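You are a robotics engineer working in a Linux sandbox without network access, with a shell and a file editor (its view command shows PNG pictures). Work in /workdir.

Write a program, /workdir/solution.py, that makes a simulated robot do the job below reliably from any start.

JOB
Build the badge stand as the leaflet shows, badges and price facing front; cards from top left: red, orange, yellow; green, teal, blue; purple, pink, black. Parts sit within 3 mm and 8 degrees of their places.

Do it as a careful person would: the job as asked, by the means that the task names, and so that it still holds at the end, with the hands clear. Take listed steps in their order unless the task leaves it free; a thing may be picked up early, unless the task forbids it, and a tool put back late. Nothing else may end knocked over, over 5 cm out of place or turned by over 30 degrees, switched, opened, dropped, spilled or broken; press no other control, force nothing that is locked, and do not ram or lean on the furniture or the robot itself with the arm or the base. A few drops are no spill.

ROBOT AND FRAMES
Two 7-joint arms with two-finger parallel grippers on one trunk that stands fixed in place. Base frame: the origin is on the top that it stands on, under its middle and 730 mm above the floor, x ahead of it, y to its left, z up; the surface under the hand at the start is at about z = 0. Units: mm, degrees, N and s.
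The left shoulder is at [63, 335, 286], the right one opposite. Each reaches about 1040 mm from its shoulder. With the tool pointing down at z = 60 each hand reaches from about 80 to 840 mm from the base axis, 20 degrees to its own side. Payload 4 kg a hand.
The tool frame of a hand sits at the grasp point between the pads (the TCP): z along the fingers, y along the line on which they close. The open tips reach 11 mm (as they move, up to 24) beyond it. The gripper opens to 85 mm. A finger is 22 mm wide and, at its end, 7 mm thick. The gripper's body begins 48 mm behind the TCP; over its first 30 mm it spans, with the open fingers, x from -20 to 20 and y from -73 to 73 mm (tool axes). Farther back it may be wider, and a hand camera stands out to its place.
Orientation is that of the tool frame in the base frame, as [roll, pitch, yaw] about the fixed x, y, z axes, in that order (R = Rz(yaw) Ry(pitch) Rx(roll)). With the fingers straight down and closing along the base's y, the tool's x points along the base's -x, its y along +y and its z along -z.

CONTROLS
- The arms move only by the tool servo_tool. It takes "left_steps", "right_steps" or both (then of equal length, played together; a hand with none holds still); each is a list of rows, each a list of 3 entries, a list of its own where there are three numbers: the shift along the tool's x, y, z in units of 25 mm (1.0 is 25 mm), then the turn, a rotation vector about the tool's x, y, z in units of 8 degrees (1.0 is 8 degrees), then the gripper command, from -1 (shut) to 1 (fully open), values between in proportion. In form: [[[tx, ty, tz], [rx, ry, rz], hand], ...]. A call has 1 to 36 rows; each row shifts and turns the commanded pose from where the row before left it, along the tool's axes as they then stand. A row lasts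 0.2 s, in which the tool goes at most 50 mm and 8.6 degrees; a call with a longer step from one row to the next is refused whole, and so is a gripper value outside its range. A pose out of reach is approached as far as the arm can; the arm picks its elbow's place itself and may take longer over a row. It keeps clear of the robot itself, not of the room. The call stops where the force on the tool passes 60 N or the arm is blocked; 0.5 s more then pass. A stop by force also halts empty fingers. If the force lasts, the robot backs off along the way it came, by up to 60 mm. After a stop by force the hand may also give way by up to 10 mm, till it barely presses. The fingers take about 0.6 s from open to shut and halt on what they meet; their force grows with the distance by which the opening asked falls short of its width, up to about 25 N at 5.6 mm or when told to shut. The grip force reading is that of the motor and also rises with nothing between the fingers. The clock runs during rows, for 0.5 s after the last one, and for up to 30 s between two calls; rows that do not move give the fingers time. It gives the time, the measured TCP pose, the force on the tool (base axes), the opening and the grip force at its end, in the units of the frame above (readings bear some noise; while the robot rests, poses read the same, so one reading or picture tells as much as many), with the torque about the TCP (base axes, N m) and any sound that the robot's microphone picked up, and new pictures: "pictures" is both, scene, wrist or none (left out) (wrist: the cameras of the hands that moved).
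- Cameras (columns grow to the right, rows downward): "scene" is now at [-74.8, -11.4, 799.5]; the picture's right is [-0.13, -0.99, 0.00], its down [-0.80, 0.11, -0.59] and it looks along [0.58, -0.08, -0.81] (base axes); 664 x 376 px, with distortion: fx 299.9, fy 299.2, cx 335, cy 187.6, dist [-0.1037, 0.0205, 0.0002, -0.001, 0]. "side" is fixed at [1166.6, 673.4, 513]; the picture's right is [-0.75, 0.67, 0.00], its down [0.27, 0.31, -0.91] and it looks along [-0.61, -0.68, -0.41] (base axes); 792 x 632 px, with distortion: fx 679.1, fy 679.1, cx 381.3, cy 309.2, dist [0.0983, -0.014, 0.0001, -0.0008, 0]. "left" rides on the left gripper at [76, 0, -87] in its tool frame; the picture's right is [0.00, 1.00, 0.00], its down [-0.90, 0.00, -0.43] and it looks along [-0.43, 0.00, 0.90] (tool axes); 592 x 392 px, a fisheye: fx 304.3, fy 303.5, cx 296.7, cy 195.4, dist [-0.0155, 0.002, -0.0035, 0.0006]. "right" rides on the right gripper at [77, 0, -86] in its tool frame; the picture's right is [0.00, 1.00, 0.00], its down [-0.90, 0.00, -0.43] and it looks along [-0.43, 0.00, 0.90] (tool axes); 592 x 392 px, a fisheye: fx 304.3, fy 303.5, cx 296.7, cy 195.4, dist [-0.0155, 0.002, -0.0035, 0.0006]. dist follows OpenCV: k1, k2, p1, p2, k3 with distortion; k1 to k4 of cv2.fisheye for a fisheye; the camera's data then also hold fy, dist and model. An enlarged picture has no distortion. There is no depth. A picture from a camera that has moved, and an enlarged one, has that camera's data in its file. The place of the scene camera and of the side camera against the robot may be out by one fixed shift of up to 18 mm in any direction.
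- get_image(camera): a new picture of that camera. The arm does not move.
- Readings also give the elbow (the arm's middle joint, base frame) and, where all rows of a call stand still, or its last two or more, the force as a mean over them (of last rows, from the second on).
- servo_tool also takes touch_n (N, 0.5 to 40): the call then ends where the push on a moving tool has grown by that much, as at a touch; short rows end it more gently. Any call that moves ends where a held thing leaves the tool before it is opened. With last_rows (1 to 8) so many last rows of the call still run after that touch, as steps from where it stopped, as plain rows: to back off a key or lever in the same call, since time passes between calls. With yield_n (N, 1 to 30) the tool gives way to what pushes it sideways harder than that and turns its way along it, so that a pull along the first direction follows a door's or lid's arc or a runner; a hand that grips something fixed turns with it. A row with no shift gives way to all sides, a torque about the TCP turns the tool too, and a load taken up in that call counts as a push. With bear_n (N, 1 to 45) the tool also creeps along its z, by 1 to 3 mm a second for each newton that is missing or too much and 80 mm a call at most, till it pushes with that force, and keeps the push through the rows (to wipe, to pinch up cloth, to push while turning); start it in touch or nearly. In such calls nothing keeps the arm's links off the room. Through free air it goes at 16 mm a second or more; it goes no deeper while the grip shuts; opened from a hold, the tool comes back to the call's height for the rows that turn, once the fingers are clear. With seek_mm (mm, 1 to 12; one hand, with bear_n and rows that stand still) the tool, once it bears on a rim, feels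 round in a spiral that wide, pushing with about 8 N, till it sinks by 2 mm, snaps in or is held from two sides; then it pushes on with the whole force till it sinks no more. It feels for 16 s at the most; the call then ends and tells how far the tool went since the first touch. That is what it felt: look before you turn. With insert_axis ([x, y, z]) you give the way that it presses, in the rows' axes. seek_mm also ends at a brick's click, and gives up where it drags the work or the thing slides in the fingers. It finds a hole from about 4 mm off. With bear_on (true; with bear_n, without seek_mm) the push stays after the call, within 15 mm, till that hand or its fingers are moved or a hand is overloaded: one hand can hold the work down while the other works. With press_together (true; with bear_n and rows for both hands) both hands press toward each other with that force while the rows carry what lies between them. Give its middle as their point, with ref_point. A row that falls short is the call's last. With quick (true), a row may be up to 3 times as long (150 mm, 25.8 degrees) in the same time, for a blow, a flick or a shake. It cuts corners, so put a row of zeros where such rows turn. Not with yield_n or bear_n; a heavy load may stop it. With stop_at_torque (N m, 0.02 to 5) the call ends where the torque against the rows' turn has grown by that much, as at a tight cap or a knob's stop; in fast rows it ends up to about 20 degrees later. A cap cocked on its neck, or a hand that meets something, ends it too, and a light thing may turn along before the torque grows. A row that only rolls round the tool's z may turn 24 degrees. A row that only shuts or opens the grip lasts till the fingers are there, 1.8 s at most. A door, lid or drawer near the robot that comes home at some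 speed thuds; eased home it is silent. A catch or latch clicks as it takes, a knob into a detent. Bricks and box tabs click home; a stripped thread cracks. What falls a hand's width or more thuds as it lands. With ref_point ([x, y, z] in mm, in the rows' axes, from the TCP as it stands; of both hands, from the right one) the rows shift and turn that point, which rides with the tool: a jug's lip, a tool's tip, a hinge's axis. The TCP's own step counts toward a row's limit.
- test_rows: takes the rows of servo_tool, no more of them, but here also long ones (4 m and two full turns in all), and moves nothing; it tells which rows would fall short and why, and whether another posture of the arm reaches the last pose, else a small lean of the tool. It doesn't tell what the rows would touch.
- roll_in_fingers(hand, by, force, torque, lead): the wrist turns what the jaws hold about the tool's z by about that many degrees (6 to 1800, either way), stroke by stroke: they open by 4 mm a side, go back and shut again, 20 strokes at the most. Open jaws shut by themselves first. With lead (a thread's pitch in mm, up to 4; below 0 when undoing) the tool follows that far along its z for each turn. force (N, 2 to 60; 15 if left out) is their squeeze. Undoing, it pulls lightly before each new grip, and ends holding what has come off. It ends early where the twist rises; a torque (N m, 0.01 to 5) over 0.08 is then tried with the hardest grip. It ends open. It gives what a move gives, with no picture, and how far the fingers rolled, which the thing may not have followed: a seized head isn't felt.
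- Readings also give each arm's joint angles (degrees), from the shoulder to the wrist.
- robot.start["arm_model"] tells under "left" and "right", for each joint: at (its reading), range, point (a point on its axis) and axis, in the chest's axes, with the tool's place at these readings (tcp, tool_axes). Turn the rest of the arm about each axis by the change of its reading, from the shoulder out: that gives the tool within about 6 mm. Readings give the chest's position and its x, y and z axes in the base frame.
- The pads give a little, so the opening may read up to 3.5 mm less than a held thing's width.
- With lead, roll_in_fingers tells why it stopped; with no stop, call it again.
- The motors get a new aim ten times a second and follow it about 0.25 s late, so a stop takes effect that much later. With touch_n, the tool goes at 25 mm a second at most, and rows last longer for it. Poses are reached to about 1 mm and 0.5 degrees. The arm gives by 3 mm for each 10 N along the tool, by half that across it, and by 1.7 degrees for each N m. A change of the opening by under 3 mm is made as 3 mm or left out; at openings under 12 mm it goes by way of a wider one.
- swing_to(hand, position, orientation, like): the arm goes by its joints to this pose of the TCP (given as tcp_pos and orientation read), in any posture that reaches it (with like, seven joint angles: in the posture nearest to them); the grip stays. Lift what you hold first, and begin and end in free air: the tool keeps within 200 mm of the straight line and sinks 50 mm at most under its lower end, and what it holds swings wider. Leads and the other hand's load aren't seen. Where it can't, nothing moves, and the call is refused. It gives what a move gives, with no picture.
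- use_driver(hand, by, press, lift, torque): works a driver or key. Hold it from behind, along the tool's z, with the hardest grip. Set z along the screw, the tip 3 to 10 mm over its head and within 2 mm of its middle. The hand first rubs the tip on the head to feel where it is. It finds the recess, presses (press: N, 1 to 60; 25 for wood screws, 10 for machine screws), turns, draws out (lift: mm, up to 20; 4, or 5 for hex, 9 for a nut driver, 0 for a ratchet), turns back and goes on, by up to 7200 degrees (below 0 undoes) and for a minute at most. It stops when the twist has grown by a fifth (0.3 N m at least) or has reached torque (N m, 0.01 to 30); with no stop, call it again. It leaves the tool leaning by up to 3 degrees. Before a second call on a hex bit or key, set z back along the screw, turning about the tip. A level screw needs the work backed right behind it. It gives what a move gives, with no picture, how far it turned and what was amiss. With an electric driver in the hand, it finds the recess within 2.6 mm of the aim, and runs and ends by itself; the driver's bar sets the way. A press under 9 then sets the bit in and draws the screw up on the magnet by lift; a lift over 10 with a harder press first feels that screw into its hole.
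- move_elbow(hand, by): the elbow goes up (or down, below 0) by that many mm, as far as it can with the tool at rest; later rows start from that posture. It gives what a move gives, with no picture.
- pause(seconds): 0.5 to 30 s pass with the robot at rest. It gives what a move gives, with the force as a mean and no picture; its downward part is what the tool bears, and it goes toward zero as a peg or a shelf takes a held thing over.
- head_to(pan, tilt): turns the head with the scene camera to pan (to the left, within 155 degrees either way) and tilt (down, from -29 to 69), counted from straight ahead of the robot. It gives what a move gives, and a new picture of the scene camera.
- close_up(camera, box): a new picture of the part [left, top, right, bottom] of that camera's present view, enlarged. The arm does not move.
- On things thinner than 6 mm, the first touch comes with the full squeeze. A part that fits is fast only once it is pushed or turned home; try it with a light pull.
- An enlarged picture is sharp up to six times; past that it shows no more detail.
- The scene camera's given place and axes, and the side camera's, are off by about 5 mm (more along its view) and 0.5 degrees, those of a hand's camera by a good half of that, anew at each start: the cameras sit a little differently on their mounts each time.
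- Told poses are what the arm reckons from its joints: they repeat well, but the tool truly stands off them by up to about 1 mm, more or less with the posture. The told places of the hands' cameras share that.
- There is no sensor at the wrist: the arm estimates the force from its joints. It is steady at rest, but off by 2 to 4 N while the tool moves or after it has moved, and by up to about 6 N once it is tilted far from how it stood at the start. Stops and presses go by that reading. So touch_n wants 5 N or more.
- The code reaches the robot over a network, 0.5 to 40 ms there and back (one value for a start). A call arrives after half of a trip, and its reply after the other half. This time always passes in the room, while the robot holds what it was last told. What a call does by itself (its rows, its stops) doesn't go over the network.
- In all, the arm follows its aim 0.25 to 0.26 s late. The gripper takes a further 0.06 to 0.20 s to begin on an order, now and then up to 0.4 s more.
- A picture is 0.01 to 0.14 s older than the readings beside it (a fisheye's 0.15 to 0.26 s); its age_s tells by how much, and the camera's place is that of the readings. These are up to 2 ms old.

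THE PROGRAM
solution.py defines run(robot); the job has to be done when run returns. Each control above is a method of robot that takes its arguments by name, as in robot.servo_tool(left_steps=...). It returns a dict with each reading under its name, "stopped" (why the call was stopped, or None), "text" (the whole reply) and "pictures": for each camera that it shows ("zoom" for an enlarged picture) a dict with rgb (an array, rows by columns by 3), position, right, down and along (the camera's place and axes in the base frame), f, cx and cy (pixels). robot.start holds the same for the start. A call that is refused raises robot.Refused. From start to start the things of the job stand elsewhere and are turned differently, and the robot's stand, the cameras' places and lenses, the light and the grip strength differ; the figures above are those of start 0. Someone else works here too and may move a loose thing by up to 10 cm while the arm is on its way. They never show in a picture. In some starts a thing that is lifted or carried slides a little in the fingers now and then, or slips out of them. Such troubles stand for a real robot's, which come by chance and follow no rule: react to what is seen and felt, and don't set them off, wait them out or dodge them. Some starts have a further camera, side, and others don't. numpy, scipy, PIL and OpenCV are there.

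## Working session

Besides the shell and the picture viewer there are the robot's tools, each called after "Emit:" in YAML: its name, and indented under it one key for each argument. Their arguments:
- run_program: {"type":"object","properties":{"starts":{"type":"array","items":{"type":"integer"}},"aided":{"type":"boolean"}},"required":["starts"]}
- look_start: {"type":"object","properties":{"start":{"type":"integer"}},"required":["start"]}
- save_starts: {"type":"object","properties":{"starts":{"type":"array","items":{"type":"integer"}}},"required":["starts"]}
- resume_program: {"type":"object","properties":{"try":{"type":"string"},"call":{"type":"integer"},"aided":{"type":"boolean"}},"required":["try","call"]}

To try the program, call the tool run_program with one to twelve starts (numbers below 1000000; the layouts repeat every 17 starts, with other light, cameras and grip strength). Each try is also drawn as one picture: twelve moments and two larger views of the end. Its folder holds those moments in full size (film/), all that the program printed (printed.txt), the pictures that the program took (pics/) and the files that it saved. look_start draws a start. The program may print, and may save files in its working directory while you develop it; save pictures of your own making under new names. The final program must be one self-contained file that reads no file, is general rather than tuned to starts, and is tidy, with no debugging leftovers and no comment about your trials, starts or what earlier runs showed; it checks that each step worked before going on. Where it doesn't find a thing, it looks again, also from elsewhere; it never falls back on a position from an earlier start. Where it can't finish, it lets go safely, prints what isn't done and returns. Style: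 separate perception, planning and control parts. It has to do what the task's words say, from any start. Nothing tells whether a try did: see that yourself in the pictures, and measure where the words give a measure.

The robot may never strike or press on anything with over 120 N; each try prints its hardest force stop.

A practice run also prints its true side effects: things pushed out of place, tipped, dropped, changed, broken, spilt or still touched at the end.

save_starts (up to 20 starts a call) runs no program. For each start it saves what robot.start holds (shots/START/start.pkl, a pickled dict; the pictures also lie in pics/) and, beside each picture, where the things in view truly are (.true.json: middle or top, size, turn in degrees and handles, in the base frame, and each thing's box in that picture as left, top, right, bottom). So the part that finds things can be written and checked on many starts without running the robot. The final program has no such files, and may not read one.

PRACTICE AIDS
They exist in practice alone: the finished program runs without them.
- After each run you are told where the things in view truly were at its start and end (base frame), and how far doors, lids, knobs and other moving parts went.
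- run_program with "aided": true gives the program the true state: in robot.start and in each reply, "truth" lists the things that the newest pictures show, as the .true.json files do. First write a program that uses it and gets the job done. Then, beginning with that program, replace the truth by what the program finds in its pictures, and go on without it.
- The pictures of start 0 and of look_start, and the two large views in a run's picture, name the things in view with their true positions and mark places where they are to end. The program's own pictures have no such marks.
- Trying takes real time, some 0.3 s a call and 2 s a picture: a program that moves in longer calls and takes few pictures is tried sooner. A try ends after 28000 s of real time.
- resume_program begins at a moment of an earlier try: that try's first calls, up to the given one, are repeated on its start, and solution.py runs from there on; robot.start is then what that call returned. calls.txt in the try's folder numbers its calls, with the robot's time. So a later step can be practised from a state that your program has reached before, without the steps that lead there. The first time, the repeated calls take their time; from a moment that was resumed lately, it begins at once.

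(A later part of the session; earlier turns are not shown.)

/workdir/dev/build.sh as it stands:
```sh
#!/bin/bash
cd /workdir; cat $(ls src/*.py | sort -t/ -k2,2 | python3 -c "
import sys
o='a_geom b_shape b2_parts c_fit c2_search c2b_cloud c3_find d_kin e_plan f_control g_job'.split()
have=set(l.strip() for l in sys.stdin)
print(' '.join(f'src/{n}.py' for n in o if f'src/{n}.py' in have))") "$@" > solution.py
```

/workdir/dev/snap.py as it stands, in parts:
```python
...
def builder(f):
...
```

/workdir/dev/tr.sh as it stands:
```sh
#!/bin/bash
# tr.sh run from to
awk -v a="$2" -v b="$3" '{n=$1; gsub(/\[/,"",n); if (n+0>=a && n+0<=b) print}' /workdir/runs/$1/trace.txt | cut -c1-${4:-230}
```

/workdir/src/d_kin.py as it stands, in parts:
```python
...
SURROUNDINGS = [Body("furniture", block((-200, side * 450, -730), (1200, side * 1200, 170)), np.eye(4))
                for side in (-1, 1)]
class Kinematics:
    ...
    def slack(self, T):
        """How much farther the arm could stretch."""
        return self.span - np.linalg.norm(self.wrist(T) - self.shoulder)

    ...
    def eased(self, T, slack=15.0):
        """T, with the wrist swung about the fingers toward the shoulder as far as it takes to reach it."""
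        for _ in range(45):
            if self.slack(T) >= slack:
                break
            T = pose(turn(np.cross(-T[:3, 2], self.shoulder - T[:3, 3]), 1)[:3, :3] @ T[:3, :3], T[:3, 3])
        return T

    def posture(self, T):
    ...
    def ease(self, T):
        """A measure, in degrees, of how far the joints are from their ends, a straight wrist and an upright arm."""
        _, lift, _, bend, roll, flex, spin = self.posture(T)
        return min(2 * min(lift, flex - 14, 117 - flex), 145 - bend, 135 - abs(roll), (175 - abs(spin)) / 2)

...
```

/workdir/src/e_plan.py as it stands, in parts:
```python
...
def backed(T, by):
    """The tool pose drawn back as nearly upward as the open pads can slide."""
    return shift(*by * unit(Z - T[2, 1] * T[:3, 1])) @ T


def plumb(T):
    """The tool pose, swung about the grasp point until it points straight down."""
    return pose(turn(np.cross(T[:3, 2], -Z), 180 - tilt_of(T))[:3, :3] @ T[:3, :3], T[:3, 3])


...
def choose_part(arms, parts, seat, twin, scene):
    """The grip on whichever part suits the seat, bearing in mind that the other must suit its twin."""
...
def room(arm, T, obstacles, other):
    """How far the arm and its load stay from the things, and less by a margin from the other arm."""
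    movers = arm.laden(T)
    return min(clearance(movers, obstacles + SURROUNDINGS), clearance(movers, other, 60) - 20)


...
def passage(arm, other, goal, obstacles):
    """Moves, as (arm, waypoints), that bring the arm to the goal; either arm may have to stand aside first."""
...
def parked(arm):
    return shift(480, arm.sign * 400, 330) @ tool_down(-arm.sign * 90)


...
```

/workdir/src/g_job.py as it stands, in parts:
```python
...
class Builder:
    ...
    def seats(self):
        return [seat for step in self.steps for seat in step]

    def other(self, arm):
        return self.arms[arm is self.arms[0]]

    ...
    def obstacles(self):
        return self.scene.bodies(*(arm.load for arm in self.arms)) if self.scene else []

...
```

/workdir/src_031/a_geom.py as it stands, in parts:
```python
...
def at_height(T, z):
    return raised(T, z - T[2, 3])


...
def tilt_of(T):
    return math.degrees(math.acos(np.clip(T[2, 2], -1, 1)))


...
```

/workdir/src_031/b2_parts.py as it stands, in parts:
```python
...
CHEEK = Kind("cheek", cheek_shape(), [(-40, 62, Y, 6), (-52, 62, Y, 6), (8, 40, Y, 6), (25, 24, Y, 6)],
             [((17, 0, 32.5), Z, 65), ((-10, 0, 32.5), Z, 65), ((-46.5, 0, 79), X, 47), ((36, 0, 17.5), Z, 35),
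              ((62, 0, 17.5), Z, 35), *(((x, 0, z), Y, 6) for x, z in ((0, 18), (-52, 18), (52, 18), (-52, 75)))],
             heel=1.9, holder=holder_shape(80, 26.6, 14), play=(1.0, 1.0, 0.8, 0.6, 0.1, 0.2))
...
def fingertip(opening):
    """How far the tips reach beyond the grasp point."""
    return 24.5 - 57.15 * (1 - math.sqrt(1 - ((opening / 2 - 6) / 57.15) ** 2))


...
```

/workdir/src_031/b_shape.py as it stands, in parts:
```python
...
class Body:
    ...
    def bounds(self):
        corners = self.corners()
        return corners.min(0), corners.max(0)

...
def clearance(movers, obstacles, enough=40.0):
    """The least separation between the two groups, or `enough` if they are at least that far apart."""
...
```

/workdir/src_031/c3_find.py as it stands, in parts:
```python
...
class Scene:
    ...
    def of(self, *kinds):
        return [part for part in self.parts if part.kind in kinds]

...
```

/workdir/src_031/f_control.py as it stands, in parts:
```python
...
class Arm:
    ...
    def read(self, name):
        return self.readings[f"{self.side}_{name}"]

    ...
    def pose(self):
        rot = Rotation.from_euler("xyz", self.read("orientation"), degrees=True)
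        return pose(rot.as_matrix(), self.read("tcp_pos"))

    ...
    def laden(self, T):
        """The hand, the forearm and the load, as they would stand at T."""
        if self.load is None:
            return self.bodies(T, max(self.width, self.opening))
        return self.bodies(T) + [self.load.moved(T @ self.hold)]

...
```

```bash
cd /workdir && dev/build.sh && dev/tr.sh 033_start95 385 470 200 | grep -v "fit[0-9]" | head -70
```

```text
[391 t=657]    plausible 7 -6/0.41 -28/0.31 -1/0.44 -29/0.29 -13/0.37 -17/0.35 -36/0.23 -27/0.25
[391 t=657]    plausible 7 (151, 0.75, [674.0, 142.0, 27.0]) (146, 0.72, [674.0, 142.0, 27.0]) (146, 0.72, [674.0, 142.0, 27.0]) -21/0.46 146/0.72 -23/0.45 151/0.75 -20/0.46 146/0.72 -52/0.29 49/0.40 
[403 t=719]    plausible 5 (140, 0.77, [674.0, 142.0, 27.0]) (134, 0.75, [674.0, 142.0, 27.0]) (7, 0.52, [674.0, 142.0, 27.0]) 140/0.77 1/0.50 134/0.75 7/0.52
[403 t=719]   wayup True [674.21 141.86  26.53] y [0.48 0.06 0.88] z [ 0.87  0.11 -0.48]
[403 t=719]  FOUND black card [674.21 141.86  26.53] x [-0.13  0.99 -0.  ] z [ 0.87  0.11 -0.48] TRUE stepped cheek [561.0, 113.0, 66.0] yaw 180.0 tilt 0 z [18.0, 113.0]
[403 t=719]  REVIEW
[404 t=723]   ELBOW left [ 26.  20.  50.  85. -15.  83. -65.] [ -9.  16.   0.  83.  -0.  81. -81.]
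[404 t=723]   call left stop: out of reach pos [479.4 399.3 329.8] F [-2.1  2.3  0.6] w 85.2
[406 t=726]   NOREACH left 1
[406 t=726]   NOREACH left 1
[406 t=726]   NOREACH left 1
[406 t=726]   NOREACH right 1
[406 t=726]   NOREACH right 1
[406 t=726]    err True 1 [514.81 -48.01 112.46]
[406 t=726]    err True 1 [515.33  13.26 112.39]
[406 t=726]    err True 1 [515.87  75.35 112.79]
[406 t=726]    err True 1 [559.91 -48.23  83.43]
[406 t=726]    err True 1 [560.46  14.14  82.56]
[406 t=726]   SITS False teal card [ 0.5  -0.35 -0.43 -6.72  0.03  0.11]
[406 t=726]  LOOKING for teal card [560.46  14.14  82.56] lost406
[406 t=726]   NOREACH left 1
[406 t=726]   NOREACH left 1
[406 t=726]   NOREACH left 1
[406 t=726]   NOREACH left 1
[406 t=726]   NOREACH left 1
[406 t=726]   NOREACH right 1
[406 t=726]   NOREACH right 1
[406 t=726]   NOREACH left 1
[406 t=726]   NOREACH left 1
[406 t=726]   NOREACH left 1
[406 t=726]   NOREACH left 1
[406 t=726]   NOREACH left 1
[406 t=726]   NOREACH right 1
[406 t=726]   NOREACH right 1
[406 t=726]   NOREACH left 1
[406 t=726]   NOREACH left 1
[406 t=726]   NOREACH left 1
[406 t=726]   NOREACH left 1
[406 t=726]   NOREACH left 1
[406 t=726]   NOREACH left 1
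[406 t=726]   NOREACH right 1
[406 t=726]   NOREACH left 1
[406 t=726]   NOREACH left 1
[406 t=726]   NOREACH right 1
[406 t=726]   NOREACH right 1
[406 t=726]   NOREACH right 1
[406 t=726]   NOREACH right 1
[406 t=726]   NOREACH right 1
[406 t=726]   NOREACH left 1
[406 t=726]   NOREACH left 1
[406 t=726]   NOREACH left 1
[406 t=726]   NOREACH left 1
[406 t=726]   NOREACH right 1
[406 t=726]   NOREACH right 1
[406 t=726]   NOREACH right 1
[406 t=726]   NOREACH left 1
[406 t=726]   NOREACH left 1
[406 t=726]   NOREACH left 1
[406 t=726]   NOREACH left 1
[406 t=726]   NOREACH left 1
[406 t=726]   NOREACH left 1
[406 t=726]   NOREACH right 1
[406 t=726]  UNSEEN teal card [560.46  14.16 117.56] x [ 0.  1. -0.] z [-0.  0.  1.] TRUE teal badge card [565.0, 15.0, 118.0] yaw 90.0 tilt 6 z [83.0, 153.0]
[406 t=726]    err True 1 [559.92  75.64  82.89]
[406 t=726]    err True 1 [606.25 -47.85  52.89]
[406 t=726]    err True 1 [606.47  13.92  53.22]
[406 t=726]  REVIEWED False
[406 t=726] DONE black card None 
[406 t=726] SEAT teal card
[406 t=726] TROUBLE in fetch Mislaid the teal card is still missing
```

```bash
cd /workdir && grep -n -E "DROP|DIG|DUG|TROUBLE|FOUND|UNSEEN|REVIEW|SITS|HOME|SHOVE|Error|line " runs/033_start90/trace.txt | cut -c1-220 | head -90; cat runs/033_start90/printed.txt | head -40
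```

```text
189:[272 t=466]  DROP yellow card [465.11 302.65 250.59]
200:[307 t=589]  FOUND yellow card [491.57 269.    37.63] x [-0.01  1.    0.  ] z [0.57 0.   0.82] TRUE yellow badge card [494.0, 270.0, 37.0] yaw 90.0 tilt 35 z [6.0, 67.0]
205:[316 t=613] TROUBLE in pick Mislaid the yellow card is not where it was
206:[316 t=613] TROUBLE in fetch Mislaid the yellow card is not where it was
217:[349 t=704]  FOUND yellow card [491.68 268.77  38.72] x [-0.01  1.   -0.  ] z [0.57 0.   0.82] TRUE yellow badge card [494.0, 270.0, 37.0] yaw 90.0 tilt 35 z [6.0, 67.0]
296:[441 t=857]   SITS False blue card [ -0.81  -0.89   0.46 -11.69  -0.13  -0.1 ]
297:[441 t=857] TROUBLE in install Mislaid the blue card does not seem to sit right
302:[468 t=920]  FOUND blue card [555.98  75.57 118.2 ] x [-0.01  1.    0.  ] z [-0.11 -0.    0.99] TRUE blue badge card [558.0, 76.0, 118.0] yaw 90.0 tilt 6 z [83.0, 153.0]
303:[468 t=920]  REVIEW
305:[483 t=960]   SITS True low rail [-0.35 -0.35  0.21 -0.27 -0.02  0.04]
307:[483 t=960]   SITS True red card [-0.12 -0.19  0.68 -0.51  0.05 -0.05]
309:[483 t=960]   SITS True orange card [ 0.24 -0.2   0.67 -0.49 -0.02  0.12]
311:[483 t=960]   SITS True yellow card [-0.01 -0.02  0.5  -0.31 -0.03  0.15]
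313:[483 t=960]   SITS True green card [ 0.02 -0.08  0.22  0.44  0.05 -0.2 ]
315:[483 t=960]   SITS True teal card [-0.33  0.19  0.21  0.63  0.08 -0.25]
316:[483 t=960]  REVIEWED True
394:[574 t=1106]  DROP dowel [631.75  93.78 266.75]
433:[720 t=1505]  UNSEEN dowel [631.75  93.78 266.75] x [ 0.    1.   -0.01] z [-0.07  0.01  1.  ] TRUE blue badge card [566.0, 77.0, 118.0] yaw 90.0 tilt 6 z [83.0, 153.0]
434:[720 t=1505] DIG dowel
435:[720 t=1505] HOME black card
441:[728 t=1523] TROUBLE in pick Mislaid the black card is in the fingers' way
442:[728 t=1523] TROUBLE in fetch Mislaid the black card is in the fingers' way
474:[847 t=1929]  FOUND black card [602.17  75.05  87.99] x [-0.01  1.   -0.  ] z [-0.11  0.    0.99] TRUE dowel post [622.0, 71.0, 72.0] yaw -125.0 tilt 40 z [28.0, 116.0]
475:[847 t=1929]  REVIEW
479:[863 t=1972]   SITS True red card [-0.32 -0.29  0.33 -0.94 -0.04 -0.13]
481:[863 t=1972]   SITS True orange card [-0.01 -0.16  0.35 -0.77 -0.06 -0.04]
483:[863 t=1972]   SITS True yellow card [-0.25 -0.46  0.42 -1.06 -0.06 -0.12]
485:[863 t=1972]   SITS True green card [-0.19 -0.26  0.61 -0.54  0.12  0.05]
487:[863 t=1972]   SITS True teal card [-0.24 -0.1   0.73 -0.26  0.11 -0.09]
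489:[863 t=1972]   SITS True blue card [-0.1   0.04  0.61 -0.18  0.15 -0.06]
491:[863 t=1972]   SITS True purple card [-0.28  0.06  0.55  0.61  0.05 -0.02]
493:[863 t=1972]   SITS True pink card [-0.63 -0.39  0.68  0.64 -0.07 -0.17]
494:[863 t=1972]  REVIEWED True
504:[877 t=2018] TROUBLE in reach Dropped the black card slipped out of the fingers
505:[877 t=2018] TROUBLE in rescue Dropped the black card slipped out of the fingers
506:[877 t=2018] TROUBLE in fetch Dropped the black card slipped out of the fingers
514:[906 t=2118]  FOUND black card [ 510.51 -197.44    9.68] x [ 0.11  0.99 -0.  ] z [-0.99  0.11 -0.  ] TRUE stepped cheek [560.0, -83.0, 66.0] yaw 180.0 tilt 0 z [18.0, 113.0]
553:[949 t=2224] HOME pink card
557:[957 t=2245] TROUBLE in pick Mislaid the pink card is in the fingers' way
558:[957 t=2245] TROUBLE in fetch Mislaid the pink card is in the fingers' way
564:[985 t=2338]  FOUND pink card [603.17  12.59  88.43] x [-0.  1.  0.] z [-0.11 -0.    0.99] TRUE plain rail [606.0, 14.0, 53.0] yaw 90.0 tilt 0 z [42.0, 64.0]
565:[985 t=2338]  REVIEW
569:[1001 t=2377]   SITS True red card [-0.33 -0.32  0.33 -0.97 -0.01 -0.13]
571:[1001 t=2377]   SITS True orange card [ 0.06 -0.17  0.37 -0.79 -0.07 -0.05]
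573:[1001 t=2377]   SITS True yellow card [-0.25 -0.25  0.36 -0.92 -0.06 -0.  ]
575:[1001 t=2377]   SITS True green card [-0.23 -0.07  0.37 -0.1   0.09  0.07]
577:[1001 t=2377]   SITS True teal card [-0.3   0.02  0.47  0.06  0.   -0.16]
579:[1001 t=2377]   SITS True blue card [-0.19  0.06  0.41  0.1   0.03 -0.2 ]
581:[1001 t=2377]   SITS False purple card [ -0.64  -1.08  -0.11 -11.73   0.07   0.15]
588:[1030 t=2452]  FOUND purple card [603.62 -48.66  87.88] x [-0.01  1.    0.  ] z [-0.11 -0.    0.99] TRUE purple badge card [606.0, -48.0, 88.0] yaw 90.0 tilt 6 z [53.0, 123.0]
589:[1030 t=2452]  REVIEWED False
591:[1030 t=2452] HOME pink card
593:[1030 t=2452] TROUBLE in rescue Buried the pink card lies too deep in the stand
594:[1030 t=2452] TROUBLE in fetch Buried the pink card lies too deep in the stand
595:[1030 t=2452] DIG pink card
596:[1030 t=2452] HOME blue card
620:[1057 t=2532] HOME teal card
640:[1080 t=2578] HOME green card
668:[1139 t=2728]  FOUND pink card [603.32  12.89  88.14] x [-0.01  1.    0.  ] z [-0.11 -0.    0.99] TRUE plain rail [606.0, 14.0, 53.0] yaw 90.0 tilt 0 z [42.0, 64.0]
669:[1139 t=2728] HOME pink card
692:[1162 t=2784] DUG pink card
696:  File "solution.py", line 2306, in fill
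699:  File "solution.py", line 2798, in _install
706:  File "solution.py", line 2776, in run
709:  File "solution.py", line 2625, in run
712:  File "solution.py", line 2605, in build
715:  File "solution.py", line 2686, in w
718:  File "solution.py", line 2310, in fill
721:  File "solution.py", line 2324, in recover
724:  File "solution.py", line 2686, in w
727:  File "solution.py", line 2333, in dig_out
730:  File "solution.py", line 2342, in put_away
733:KeyError: None
the yellow card was dropped for practice
the yellow card is not where it was
the blue card does not seem to sit right
the dowel was dropped for practice
the black card is in the fingers' way
the black card slipped out of the fingers
the pink card is in the fingers' way
the pink card lies too deep in the stand
  File "solution.py", line 2686, in w
    try: r=f(self,*a,**k)
           ~^^^^^^^^^^^^^
  File "solution.py", line 2310, in fill
    if not self.recover(trouble, seat):
           ~~~~~~~~~~~~^^^^^^^^^^^^^^^
  File "solution.py", line 2324, in recover
    self.dig_out(part)
    ~~~~~~~~~~~~^^^^^^
  File "solution.py", line 2686, in w
    try: r=f(self,*a,**k)
           ~^^^^^^^^^^^^^
  File "solution.py", line 2333, in dig_out
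    self.put_away(built)
    ~~~~~~~~~~~~~^^^^^^^
  File "solution.py", line 2342, in put_away
    home = self.homes[part]
           ~~~~~~~~~~^^^^^^
KeyError: None
```

```bash
cd /workdir && grep -n -E "DROP|DIG|DUG|TROUBLE|FOUND|UNSEEN|REVIEW|SITS|HOME|SHOVE|Error|line |RESCUE|stop:" runs/033_start93/trace.txt | cut -c1-220 | tail -70; cat runs/033_start93/printed.txt | head -40
```

```text
460:[729 t=1620]  FOUND header [ 573.87 -376.93   10.91] x [-1. -0. -0.] z [ 0. -1.  0.] TRUE header sign [575.0, -376.0, 11.0] yaw 180.0 tilt 90 z [0.0, 22.0]
461:[729 t=1620]  RESCUE
462:[729 t=1620]  SHOVE header
463:[733 t=1635]   call right stop: stopped in row 6 (right hand): the force on the tool changed pos [ 564.8 -410.    21.8] F [ 1.4 -1.5  1.4] w 0.0
464:[734 t=1638] TROUBLE in rescue Mislaid the header had to be shifted
465:[734 t=1638] TROUBLE in fetch Mislaid the header had to be shifted
468:[737 t=1648]   call right stop: out of reach pos [ 583.9 -358.7  175.4] F [ 0.  -0.1  1.7] w 85.3
472:[759 t=1696]  FOUND header [ 574.01 -376.92   11.03] x [-1. -0.  0.] z [ 0. -1. -0.] TRUE header sign [575.0, -376.0, 11.0] yaw -180.0 tilt 90 z [0.0, 22.0]
473:[759 t=1696]  RESCUE
474:[759 t=1696]  SHOVE header
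475:[763 t=1711]   call right stop: stopped in row 5 (right hand): the force on the tool changed pos [ 573.4 -407.9   24.6] F [-1.  -0.8  0.4] w 0.0
476:[764 t=1714] TROUBLE in rescue Mislaid the header had to be shifted
477:[764 t=1714] TROUBLE in fetch Mislaid the header had to be shifted
480:[767 t=1723]   call right stop: out of reach pos [ 583.5 -358.2  175.9] F [0.6 1.2 1.2] w 85.3
484:[789 t=1773]  FOUND header [ 574.11 -376.83   11.06] x [-1. -0. -0.] z [ 0. -1. -0.] TRUE header sign [575.0, -376.0, 11.0] yaw -180.0 tilt 90 z [0.0, 22.0]
485:[789 t=1773]  RESCUE
486:[789 t=1773]  SHOVE header
487:[793 t=1788]   call right stop: stopped in row 5 (right hand): the force on the tool changed pos [ 581.7 -408.3   26.3] F [-0.3 -1.9  0.9] w 0.0
488:[794 t=1791] TROUBLE in rescue Mislaid the header had to be shifted
489:[794 t=1791] TROUBLE in fetch Mislaid the header had to be shifted
492:[797 t=1801]   call right stop: out of reach pos [ 581.9 -356.6  175.5] F [1.9 0.  0.8] w 85.3
496:[819 t=1853]  FOUND header [ 573.95 -376.83   10.96] x [-1. -0. -0.] z [ 0. -1.  0.] TRUE header sign [575.0, -376.0, 11.0] yaw 180.0 tilt 90 z [0.0, 22.0]
497:[819 t=1853]  RESCUE
498:[819 t=1853]  SHOVE header
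499:[823 t=1868]   call right stop: stopped in row 5 (right hand): the force on the tool changed pos [ 581.6 -408.7   25.1] F [-0.6 -1.7  2.1] w 0.0
500:[824 t=1870] TROUBLE in rescue Mislaid the header had to be shifted
501:[824 t=1870] TROUBLE in fetch Mislaid the header had to be shifted
504:[827 t=1881]   call right stop: out of reach pos [ 582.3 -357.3  175.8] F [0.6 2.4 1.6] w 85.3
506:[838 t=1903]   call right stop: out of reach pos [ 506.  -336.6  157.3] F [ 1.5  0.7 -0.4] w 85.3
509:[843 t=1916]   call right stop: out of reach pos [ 583.4 -360.1  171.9] F [0.9 1.4 1.4] w 85.3
512:[851 t=1933]  FOUND header [ 573.17 -376.79   11.03] x [-1. -0.  0.] z [ 0. -1. -0.] TRUE header sign [574.0, -376.0, 11.0] yaw 180.0 tilt 90 z [0.0, 22.0]
513:[851 t=1933]  RESCUE
514:[851 t=1933]  SHOVE header
515:[851 t=1933] TROUBLE in rescue Trouble there is no grip for the header
516:[851 t=1933] TROUBLE in fetch Trouble there is no grip for the header
517:[851 t=1933] TROUBLE in fill Trouble there is no grip for the header
519:[853 t=1946]  RESCUE
520:[853 t=1946]  SHOVE header
521:[853 t=1946] TROUBLE in rescue Trouble there is no grip for the header
522:[853 t=1946] TROUBLE in fetch Trouble there is no grip for the header
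523:[853 t=1946] TROUBLE in fill Trouble there is no grip for the header
542:[874 t=1981]  RESCUE
543:[874 t=1981]  SHOVE header
544:[874 t=1981] TROUBLE in rescue Trouble there is no grip for the header
545:[874 t=1981] TROUBLE in fetch Trouble there is no grip for the header
546:[874 t=1981] TROUBLE in fill Trouble there is no grip for the header
548:[876 t=1993]  RESCUE
549:[876 t=1993]  SHOVE header
550:[876 t=1993] TROUBLE in rescue Trouble there is no grip for the header
551:[876 t=1993] TROUBLE in fetch Trouble there is no grip for the header
552:[876 t=1993] TROUBLE in fill Trouble there is no grip for the header
554:[876 t=1993]  RESCUE
555:[876 t=1993]  SHOVE header
556:[876 t=1993] TROUBLE in rescue Trouble there is no grip for the header
557:[876 t=1993] TROUBLE in fetch Trouble there is no grip for the header
558:[876 t=1993] TROUBLE in fill Trouble there is no grip for the header
559:[876 t=1993]  REVIEW
561:[890 t=2033]   SITS True red card [-0.01 -0.33  0.84 -0.42  0.04 -0.21]
563:[890 t=2033]   SITS True orange card [ 0.55 -0.39  0.83 -0.49 -0.08  0.01]
565:[890 t=2033]   SITS True yellow card [-0.49 -0.47  0.88 -0.58 -0.14  0.17]
567:[890 t=2033]   SITS True green card [-0.52 -0.09  0.52 -0.36  0.   -0.08]
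569:[890 t=2033]   SITS True teal card [-0.5  -0.29  0.51 -0.54 -0.03  0.12]
571:[890 t=2033]   SITS True blue card [-0.4  -0.13  0.82 -0.31 -0.12 -0.14]
573:[890 t=2033]   SITS True purple card [-0.42 -0.19  0.65  0.56 -0.03 -0.19]
575:[890 t=2033]   SITS True pink card [-0.19 -0.52  0.86  0.35 -0.05 -0.08]
577:[890 t=2033]   SITS True black card [-0.99 -0.11  0.58  0.57  0.1  -0.07]
579:[890 t=2033]   SITS True left dowel [-0.54 -0.3   0.78 -0.22 -0.03 -0.02]
581:[890 t=2033]   SITS True right dowel [ 0.29 -0.29  0.21 -0.33 -0.07  0.02]
583:[890 t=2033]   SITS True price slate [ 0.27  0.27  0.2  -0.18  0.03 -0.11]
584:[890 t=2033]  REVIEWED True
the cheek was dropped for practice
the plain rail was dropped for practice
the purple card was dropped for practice
the header was dropped for practice
the header had to be shifted
the header had to be shifted
the header had to be shifted
the header had to be shifted
the header had to be shifted
the header had to be shifted
there is no grip for the header
there is no grip for the header
there is no grip for the header
there is no grip for the header
there is no grip for the header
not done: header
```

```bash
cd /workdir && cat dev/refit.py | head -30; cat > /tmp/t1.py <<'E'
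import sys;sys.path.insert(0,'/workdir/dev');from snap import *
B,st=builder('033_start95/lost406')
for a in B.arms:
    print(a.side,a.aim[:3,3],tilt_of(a.aim),a.pose[:3,3],a.opening,a.read('joint angles'),a.kin.posture(a.aim).round(),a.kin.ease(a.aim),a.kin.slack(a.aim))
    o=B.other(a)
    print(' room',room(a,a.aim,B.obstacles(),o.laden(o.aim)),'obst',clearance(a.laden(a.aim),B.obstacles()),'surr',clearance(a.laden(a.aim),SURROUNDINGS),'other',clearance(a.laden(a.aim),o.laden(o.aim),60))
    print(' park',passage(a,o,parked(a),B.obstacles()))
E
python3 /tmp/t1.py; sed -n 400,412p runs/033_start95/calls.txt | cut -c1-250
```

```text
import pickle,sys,numpy as np
sys.path.insert(0,'/workdir/dev');from viz import *
g=load(*'a_geom b_shape b2_parts c_fit c2_search c2b_cloud c3_find d_kin e_plan f_control g_job'.split());globals().update(g)
np.set_printoptions(suppress=True,precision=2,linewidth=200)
KINDS={k.name:k for k in (*KIT,BASE,LEAFLET)}
def boxed(name,boxes,at):
    s=Shape();s.boxes=boxes;return Body(name,s,at)
def reload(f):
    st=pickle.load(open(f,'rb'));pics=[];free={}
    for p,sp in zip(st['pics'],st['stances']):
        if p['data'].get('jpg') is not None: p['data']['rgb']=cv2.imdecode(p['data']['jpg'],1)
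        q=Picture(p['data'],Body('m',None,p['mount']),[boxed('screen',b,T) for b,T in p['screens']]);q.stance.pose=p['stance'];pics.append(q)
        q.stance=next((o.stance for o in pics if np.allclose(o.stance.pose,q.stance.pose)),q.stance)
        if sp is not None: free[q.stance]=sp
    bodies=[]
    for n,T,sp in st['bodies']:
        b=Part(KINDS[n],T) if n in KINDS else Body(n,bodies[0].kind.holder,T);bodies.append(b)
        if sp is not None: free[b]=sp
    others=[boxed(n,b,T) for n,T,b in st['others']]
    return pics,bodies,free,others
left [560.99  82.84 264.19] 152.61981715752344 [561.3  83.3 263.7] 85.0 [32.6, 33.6, 35.7, 79.8, -47.7, 76.7, -78.3] [ 12.  31.   0.  78. -29.  67. -91.] 41.76465465943009 161.29970205387588
 room 1.499619687234528 obst 40.0 surr 40.0 other 21.499619687234528
 park None
right [675.7   66.15 168.97] 152.49997317804272 [675.1  66.3 169.2] 85.0 [23.5, 58.2, 3.8, 43.5, -30.6, 70.2, -103.3] [  23.   59.    0.   43.  -27.   70. -105.] 34.879022542745474 49.44618474853587
 room 1.4996196872345635 obst 32.45333136479575 surr 40.0 other 21.499619687234564
 park None
400 714.3 s servo_tool
401 715.0 s servo_tool
402 718.9 s servo_tool
403 718.9 s close_up
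404 722.7 s move_elbow
405 726.4 s servo_tool
406 726.4 s close_up
407 758.1 s servo_tool
408 761.3 s swing_to
409 764.9 s servo_tool
410 766.0 s move_elbow
411 769.9 s servo_tool
412 772.8 s servo_tool
```

```bash
cd /workdir && for r in runs/032_*; do echo -n "$r $(grep -c NOREACH $r/trace.txt) $(tail -1 $r/trace.txt)"; echo; done; tail -2 runs/033_start95/trace.txt; for r in runs/033_*; do echo "$r $(grep -c NOREACH $r/trace.txt) $(tail -1 $r/trace.txt)"; done; grep -n -E "DROP|DIG|DUG|FOUND|UNSEEN" runs/033_start92/trace.txt | cut -c1-220 | head -20; grep -n -E "SITS False" runs/032_*/trace.txt runs/033_*/trace.txt runs/029_*/trace.txt| cut -c1-150 | head -40
```

```text
runs/032_start75 0 [560 t=1090] END real 2252 cpu 225
runs/032_start76 0 [505 t=891] END real 1946 cpu 154
runs/032_start77 1 [546 t=1034] END real 2173 cpu 191
runs/032_start78 1 [592 t=1170] END real 2304 cpu 206
runs/032_start79 0 [541 t=992] END real 2094 cpu 170
runs/032_start80 0 [508 t=919] END real 2040 cpu 158
runs/032_start81 0 [541 t=1058] END real 2188 cpu 203
runs/032_start82 0 [559 t=1115] END real 2372 cpu 260
runs/032_start84 0 [504 t=902] END real 1938 cpu 157
runs/032_start85 1 [566 t=1049] END real 2229 cpu 187
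runs/032_start86 1 [846 t=1786] END real 3106 cpu 338
runs/032_start87 0 [502 t=912] END real 2032 cpu 151
[3769 t=12446]  REVIEWED True
[3771 t=12457] END real 16521 cpu 3975
runs/033_start88 4 [1045 t=2407] END real 3621 cpu 415
runs/033_start89 0 [863 t=1900] END real 3154 cpu 309
runs/033_start90 1 [1162 t=2784] END real 4297 cpu 524
runs/033_start91 22 [269 t=681] END real 1132 cpu 110
runs/033_start92 0 [1158 t=3366] END real 4838 cpu 761
runs/033_start93 0 [892 t=2045] END real 3260 cpu 299
runs/033_start94 3 [710 t=1512] END real 2719 cpu 242
runs/033_start95 160 [3771 t=12457] END real 16521 cpu 3975
runs/033_start96 0 [679 t=1404] END real 2495 cpu 199
runs/033_start97 3 [618 t=1202] END real 2250 cpu 192
runs/033_start98 0 [575 t=1729] END real 2494 cpu 438
runs/033_start99 3 [1146 t=2524] END real 4274 cpu 394
39:[56 t=158]  DROP cheek [726.72 -46.22 108.9 ]
91:[247 t=770]  UNSEEN cheek [726.72 -46.22 108.9 ] x [ 0. -1. -0.] z [ 0. -0.  1.] TRUE stepped cheek [725.0, 125.0, 57.0] yaw 90.0 tilt 0 z [9.0, 104.0]
140:[406 t=1249]  FOUND cheek [725.2  136.25  56.11] x [-0.   -1.    0.01] z [0.   0.01 1.  ] TRUE stepped cheek [725.0, 138.0, 57.0] yaw 90.0 tilt 0 z [9.0, 104.0]
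206:[602 t=1841]  FOUND cheek [548.44 -38.02  14.45] x [ 1.    0.   -0.02] z [-0.  1. -0.] TRUE plain rail [448.0, 48.0, 20.0] yaw 89.0 tilt 0 z [9.0, 31.0]
210:[602 t=1841] DIG cheek
215:[610 t=1864]  DROP cheek [722.06 123.06 146.91]
223:[641 t=1963]  FOUND cheek [687.4  148.67  50.41] x [-0.15 -0.98  0.08] z [-0.81  0.17  0.57] TRUE stepped cheek [687.0, 150.0, 51.0] yaw 81.0 tilt 55 z [16.0, 86.0]
236:[676 t=2055]  FOUND cheek [687.42 148.57  50.54] x [-0.15 -0.99  0.08] z [-0.81  0.17  0.57] TRUE stepped cheek [687.0, 150.0, 51.0] yaw 81.0 tilt 56 z [16.0, 86.0]
248:[709 t=2149]  FOUND cheek [692.39 148.82  51.61] x [-0. -1.  0.] z [-0.75  0.    0.66] TRUE stepped cheek [692.0, 150.0, 52.0] yaw 90.0 tilt 49 z [19.0, 86.0]
288:[786 t=2359]  FOUND cheek [553.76 -77.02   9.71] x [ 1.  0. -0.] z [-0.    1.   -0.01] TRUE drilled rail [575.0, -212.0, 20.0] yaw 180.0 tilt 0 z [9.0, 31.0]
319:[812 t=2445] DIG cheek
350:[869 t=2600]  FOUND cheek [553.9  -77.05   9.76] x [ 1.  0. -0.] z [-0.    1.   -0.01] TRUE drilled rail [575.0, -212.0, 20.0] yaw 180.0 tilt 0 z [9.0, 31.0]
384:[894 t=2678] DIG cheek
424:[967 t=2876]  FOUND cheek [555.42 -77.55  11.93] x [ 1.  0. -0.] z [-0.    1.    0.09] TRUE drilled rail [575.0, -212.0, 20.0] yaw 180.0 tilt 0 z [9.0, 31.0]
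469:[1000 t=2960] DIG cheek
502:[1062 t=3112]  UNSEEN cheek [555.42 -77.55  11.93] x [ 1.  0. -0.] z [-0.    1.    0.09] TRUE drilled rail [575.0, -212.0, 20.0] yaw 180.0 tilt 0 z [9.0, 31.0]
512:[1094 t=3217]  FOUND cheek [555.15 -77.73  11.1 ] x [ 1.  0. -0.] z [-0.    0.99  0.11] TRUE drilled rail [575.0, -212.0, 20.0] yaw 180.0 tilt 0 z [9.0, 31.0]
runs/032_start75/trace.txt:400:[530 t=990]   SITS False price slate [ 0.07  1.88  8.44 -1.94  0.08  0.01]
runs/032_start86/trace.txt:517:[816 t=1691]   SITS False teal card [ 0.44 -0.57  2.27 -1.16  0.15  0.57]
runs/033_start88/trace.txt:226:[372 t=719]   SITS False green card [ 0.52 -0.12  5.81 -5.2   0.07 -0.  ]
runs/033_start88/trace.txt:253:[423 t=851]   SITS False green card [ 0.73 -0.85 -0.27 -6.17 -0.07 -0.02]
runs/033_start90/trace.txt:296:[441 t=857]   SITS False blue card [ -0.81  -0.89   0.46 -11.69  -0.13  -0.1 ]
runs/033_start90/trace.txt:581:[1001 t=2377]   SITS False purple card [ -0.64  -1.08  -0.11 -11.73   0.07   0.15]
runs/033_start95/trace.txt:328:[406 t=726]   SITS False teal card [ 0.5  -0.35 -0.43 -6.72  0.03  0.11]
runs/033_start95/trace.txt:644:[638 t=1279]   SITS False header [ 1.92  0.88 -0.14  0.13 -0.08 -0.48]
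runs/033_start95/trace.txt:687:[780 t=1806]   SITS False red card [ 1.08  0.06  0.41 -0.09  0.08  0.18]
runs/033_start95/trace.txt:739:[933 t=2318]   SITS False orange card [ 0.95  0.39  0.46 -0.17 -0.03  0.25]
runs/033_start95/trace.txt:778:[1061 t=2759]   SITS False yellow card [ 0.75  0.64  0.56 -0.22 -0.28  0.39]
runs/033_start95/trace.txt:800:[1123 t=2968]   SITS False green card [-0.33 -0.48  0.48 -0.84  0.06 -0.08]
runs/033_start95/trace.txt:830:[1274 t=3532]   SITS False teal card [-0.56  0.08  0.43 -0.68  0.06 -0.15]
runs/033_start95/trace.txt:852:[1393 t=3958]   SITS False blue card [-0.99  0.24  0.43 -0.46 -0.05 -0.29]
runs/033_start95/trace.txt:876:[1505 t=4370]   SITS False purple card [-1.12 -0.05  0.24  0.29 -0.02 -0.14]
runs/033_start95/trace.txt:912:[1635 t=4803]   SITS False pink card [-0.77  0.16  0.33  0.43  0.05  0.16]
runs/033_start95/trace.txt:938:[1746 t=5228]   SITS False black card [-1.   -0.05  0.16  0.17  0.07 -0.02]
runs/033_start95/trace.txt:952:[1783 t=5370]   SITS False left dowel [ 0.86  0.36  0.6   0.51 -0.62  0.32]
runs/033_start95/trace.txt:992:[1934 t=5818]   SITS False right dowel [ 0.01  0.99  0.65  0.28  0.03 -0.01]
runs/033_start95/trace.txt:1080:[2182 t=6526]   SITS False middle rail [ 1.67  0.66  0.39  0.63 -0.16  0.06]
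runs/033_start95/trace.txt:1108:[2296 t=6918]   SITS False top rail [-0.2  -0.62 -0.42 -0.09 -0.09 -0.35]
runs/033_start99/trace.txt:545:[895 t=1948]   SITS False red card [ -0.27  -0.85   0.08 -12.11  -0.08  -0.21]
runs/029_start67/trace.txt:692:[826 t=2238]   SITS False orange card [  0.87  -1.15   0.79 -12.78  -0.07   0.17]
runs/029_start69/trace.txt:398:[697 t=1938]   SITS False green card [-0.49  0.1  -0.06 -0.09 -0.1   0.07]
runs/029_start69/trace.txt:451:[766 t=2104]   SITS False blue card [0. 0. 0. 0. 0. 0.]
runs/029_start69/trace.txt:465:[811 t=2248]   SITS False middle rail [-0.07 -4.07  3.15  0.13  1.69  2.27]
runs/029_start69/trace.txt:1012:[1877 t=5609]   SITS False right dowel [0. 0. 0. 0. 0. 0.]
```

```bash
cd /workdir && grep -n -E "DROP|DIG|DUG|FOUND|UNSEEN|TROUBLE| pick|NOREACH" runs/033_start91/trace.txt | cut -c1-220 | head -24; ls runs/033_start91/*.pkl | grep -v "/f[0-9]" | head -20; grep -n "def resembles" -A14 src/*.py
```

```text
32:[44 t=133]  pick right [724.71 -46.74   9.29] tool [-34.38  -0.    88.71] lean 20 w 6 open 21.0
49:[65 t=168]  pick left [724.95 123.34   9.67] tool [-40.     0.    86.42] lean 0 w 6 open 21.0
52:[73 t=190]  DROP cheek [636.87 108.89 149.12]
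58:[104 t=287]  FOUND cheek [641.13 143.63  61.34] x [ 0.87 -0.49  0.  ] z [0.38 0.68 0.63] TRUE stepped cheek [641.0, 146.0, 61.0] yaw 151.0 tilt 51 z [29.0, 94.0]
63:[119 t=326]  pick left [623.13 111.43  31.41] tool [25.    0.   48.42] lean 51 w 6 open 21.0
64:[120 t=332]   NOREACH left 1
68:[125 t=342]   NOREACH left 1
69:[125 t=342] TROUBLE in pick Trouble the left arm finds no way
70:[125 t=342] TROUBLE in fetch Trouble the left arm finds no way
71:[125 t=342] TROUBLE in fill Trouble the left arm finds no way
73:[126 t=343]  pick left [623.13 111.43  31.41] tool [25.    0.   48.42] lean 51 w 6 open 21.0
74:[127 t=349]   NOREACH left 1
76:[130 t=354]   NOREACH left 1
77:[130 t=354] TROUBLE in pick Trouble the left arm finds no way
78:[130 t=354] TROUBLE in fetch Trouble the left arm finds no way
79:[130 t=354] TROUBLE in fill Trouble the left arm finds no way
81:[130 t=354]  pick left [623.13 111.43  31.41] tool [25.    0.   48.42] lean 51 w 6 open 21.0
82:[131 t=359]   NOREACH left 1
84:[134 t=364]   NOREACH left 1
85:[134 t=364] TROUBLE in pick Trouble the left arm finds no way
86:[134 t=364] TROUBLE in fetch Trouble the left arm finds no way
87:[134 t=364] TROUBLE in fill Trouble the left arm finds no way
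89:[135 t=365]  pick left [623.13 111.43  31.41] tool [25.    0.   48.42] lean 51 w 6 open 21.0
90:[136 t=371]   NOREACH left 1
runs/033_start91/lost169.pkl
runs/033_start91/lost74.pkl
runs/033_start91/rec187.pkl
runs/033_start91/rec92.pkl
runs/033_start91/search.pkl
runs/033_start91/seat00_44.pkl
runs/033_start91/seat01_126.pkl
runs/033_start91/seat01_130.pkl
runs/033_start91/seat01_135.pkl
runs/033_start91/seat01_139.pkl
runs/033_start91/seat01_143.pkl
runs/033_start91/seat01_147.pkl
runs/033_start91/seat01_152.pkl
runs/033_start91/seat01_156.pkl
runs/033_start91/seat01_241.pkl
runs/033_start91/seat01_249.pkl
runs/033_start91/seat01_65.pkl
runs/033_start91/seat17_160.pkl
runs/033_start91/way104.pkl
runs/033_start91/way199.pkl
src/c2b_cloud.py:1:def resembles(seen, colour):
src/c2b_cloud.py-2-    """Which of the colours seen could be that one, in other light or in shade."""
src/c2b_cloud.py-3-    ratio = np.log(seen / colour)
src/c2b_cloud.py-4-    level = ratio.mean(-1)
src/c2b_cloud.py-5-    return (level < 0.7) & (np.abs(ratio - ratio[..., 1:2]).max(-1) < 0.2 + 0.08 * np.abs(level))
src/c2b_cloud.py-6-
src/c2b_cloud.py-7-
src/c2b_cloud.py-8-def distinct(poses, shape):
src/c2b_cloud.py-9-    """The poses without those that put the shape's outline where an earlier one did."""
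src/c2b_cloud.py-10-    given = []
src/c2b_cloud.py-11-    for T in poses:
src/c2b_cloud.py-12-        here = apply(T, shape.tracing[0])
src/c2b_cloud.py-13-        if all(np.linalg.norm(here[:, None] - there, axis=-1).min(1).mean() > 3 for there in given):
src/c2b_cloud.py-14-            given.append(here)
src/c2b_cloud.py-15-            yield T
```

```bash
cd /workdir && cat > /tmp/t1.py <<'E'
import sys;sys.path.insert(0,'/workdir/dev');from snap import *
B,st=builder('033_start91/seat01_130')
seat=B.seats[1];parts=[p for p in B.scene.of(CHEEK) if p not in [s.part for s in B.seats]]
g=choose_part(B.arms,parts,seat,None,B.scene);arm,part=g.arm,g.part
at=g.at(part.gripped);clear=part.bounds()[1][2]-at[2,3]+fingertip(g.width)+10;arm.opening=g.opening
for by in (0,22,clear,clear+40):
    T=arm.kin.eased(backed(at,by));print(by,T[:3,3],T[:3,2],T[:3,0],arm.kin.posture(T).round(),'ease',round(arm.kin.ease(T)),'slack',round(arm.kin.slack(T)),'room',room(arm,T,B.obstacles(),B.other(arm).laden(B.other(arm).aim)))
for h in (150,200,260,320,400):
    for A in (T,plumb(T)):
        U=at_height(A,h);print(h,arm.kin.posture(U).round(),round(arm.kin.ease(U)),round(arm.kin.slack(U)),room(arm,U,B.obstacles(),[]))
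E
python3 /tmp/t1.py
```

```text
0 [663.27 132.    62.  ] [-0.38 -0.68 -0.63] [-0.87  0.49 -0.  ] [  -1.   81.    0.   26.  -43.  101. -147.] ease 14 slack 19 room 1.4921686534574263
22 [671.7  146.86  75.86] [-0.36 -0.68 -0.64] [-0.88  0.48 -0.01] [  -2.   81.    0.   24.  -43.  103. -148.] ease 14 slack 16 room 2.216137050453625
65.95599638074253 [688.54 176.55 103.55] [-0.3  -0.7  -0.65] [-0.9   0.43 -0.05] [  -5.   78.    0.   25.  -43.  102. -147.] ease 14 slack 17 room -14.460390851550557
105.95599638074253 [703.87 203.57 128.76] [-0.23 -0.71 -0.67] [-0.92  0.39 -0.1 ] [  -8.   75.    0.   25.  -43.  101. -147.] ease 14 slack 17 room -5.164160802723259
150 [  -8.   74.    0.   24.  -44.  103. -149.] 13 15 15.96404544871261
150 [  11.   55.    0.   48.   -0.   77. -165.] 5 62 21.91679617016257
200 [  -8.   73.    0.   18.  -45.  108. -154.] 10 9 40.0
200 [  11.   53.    0.   42.   -0.   85. -165.] 5 47 40.0
260 [  -8.   76.    0.    0.  -50.  118. -166.] -3 -4 40.0
260 [  11.   53.    0.   30.   -0.   96. -165.] 5 25 40.0
320 [  -8.   71.    0.    0.  -52.  121. -170.] -8 -21 40.0
320 [  11.   62.    0.  360.   -0.  118. -165.] -215 -1 40.0
400 [  -8.   66.    0.    0.  -55.  125. -175.] -15 -50 40.0
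400 [  11.   57.    0.    0.   -0.  123. -165.] -12 -41 40.0
```

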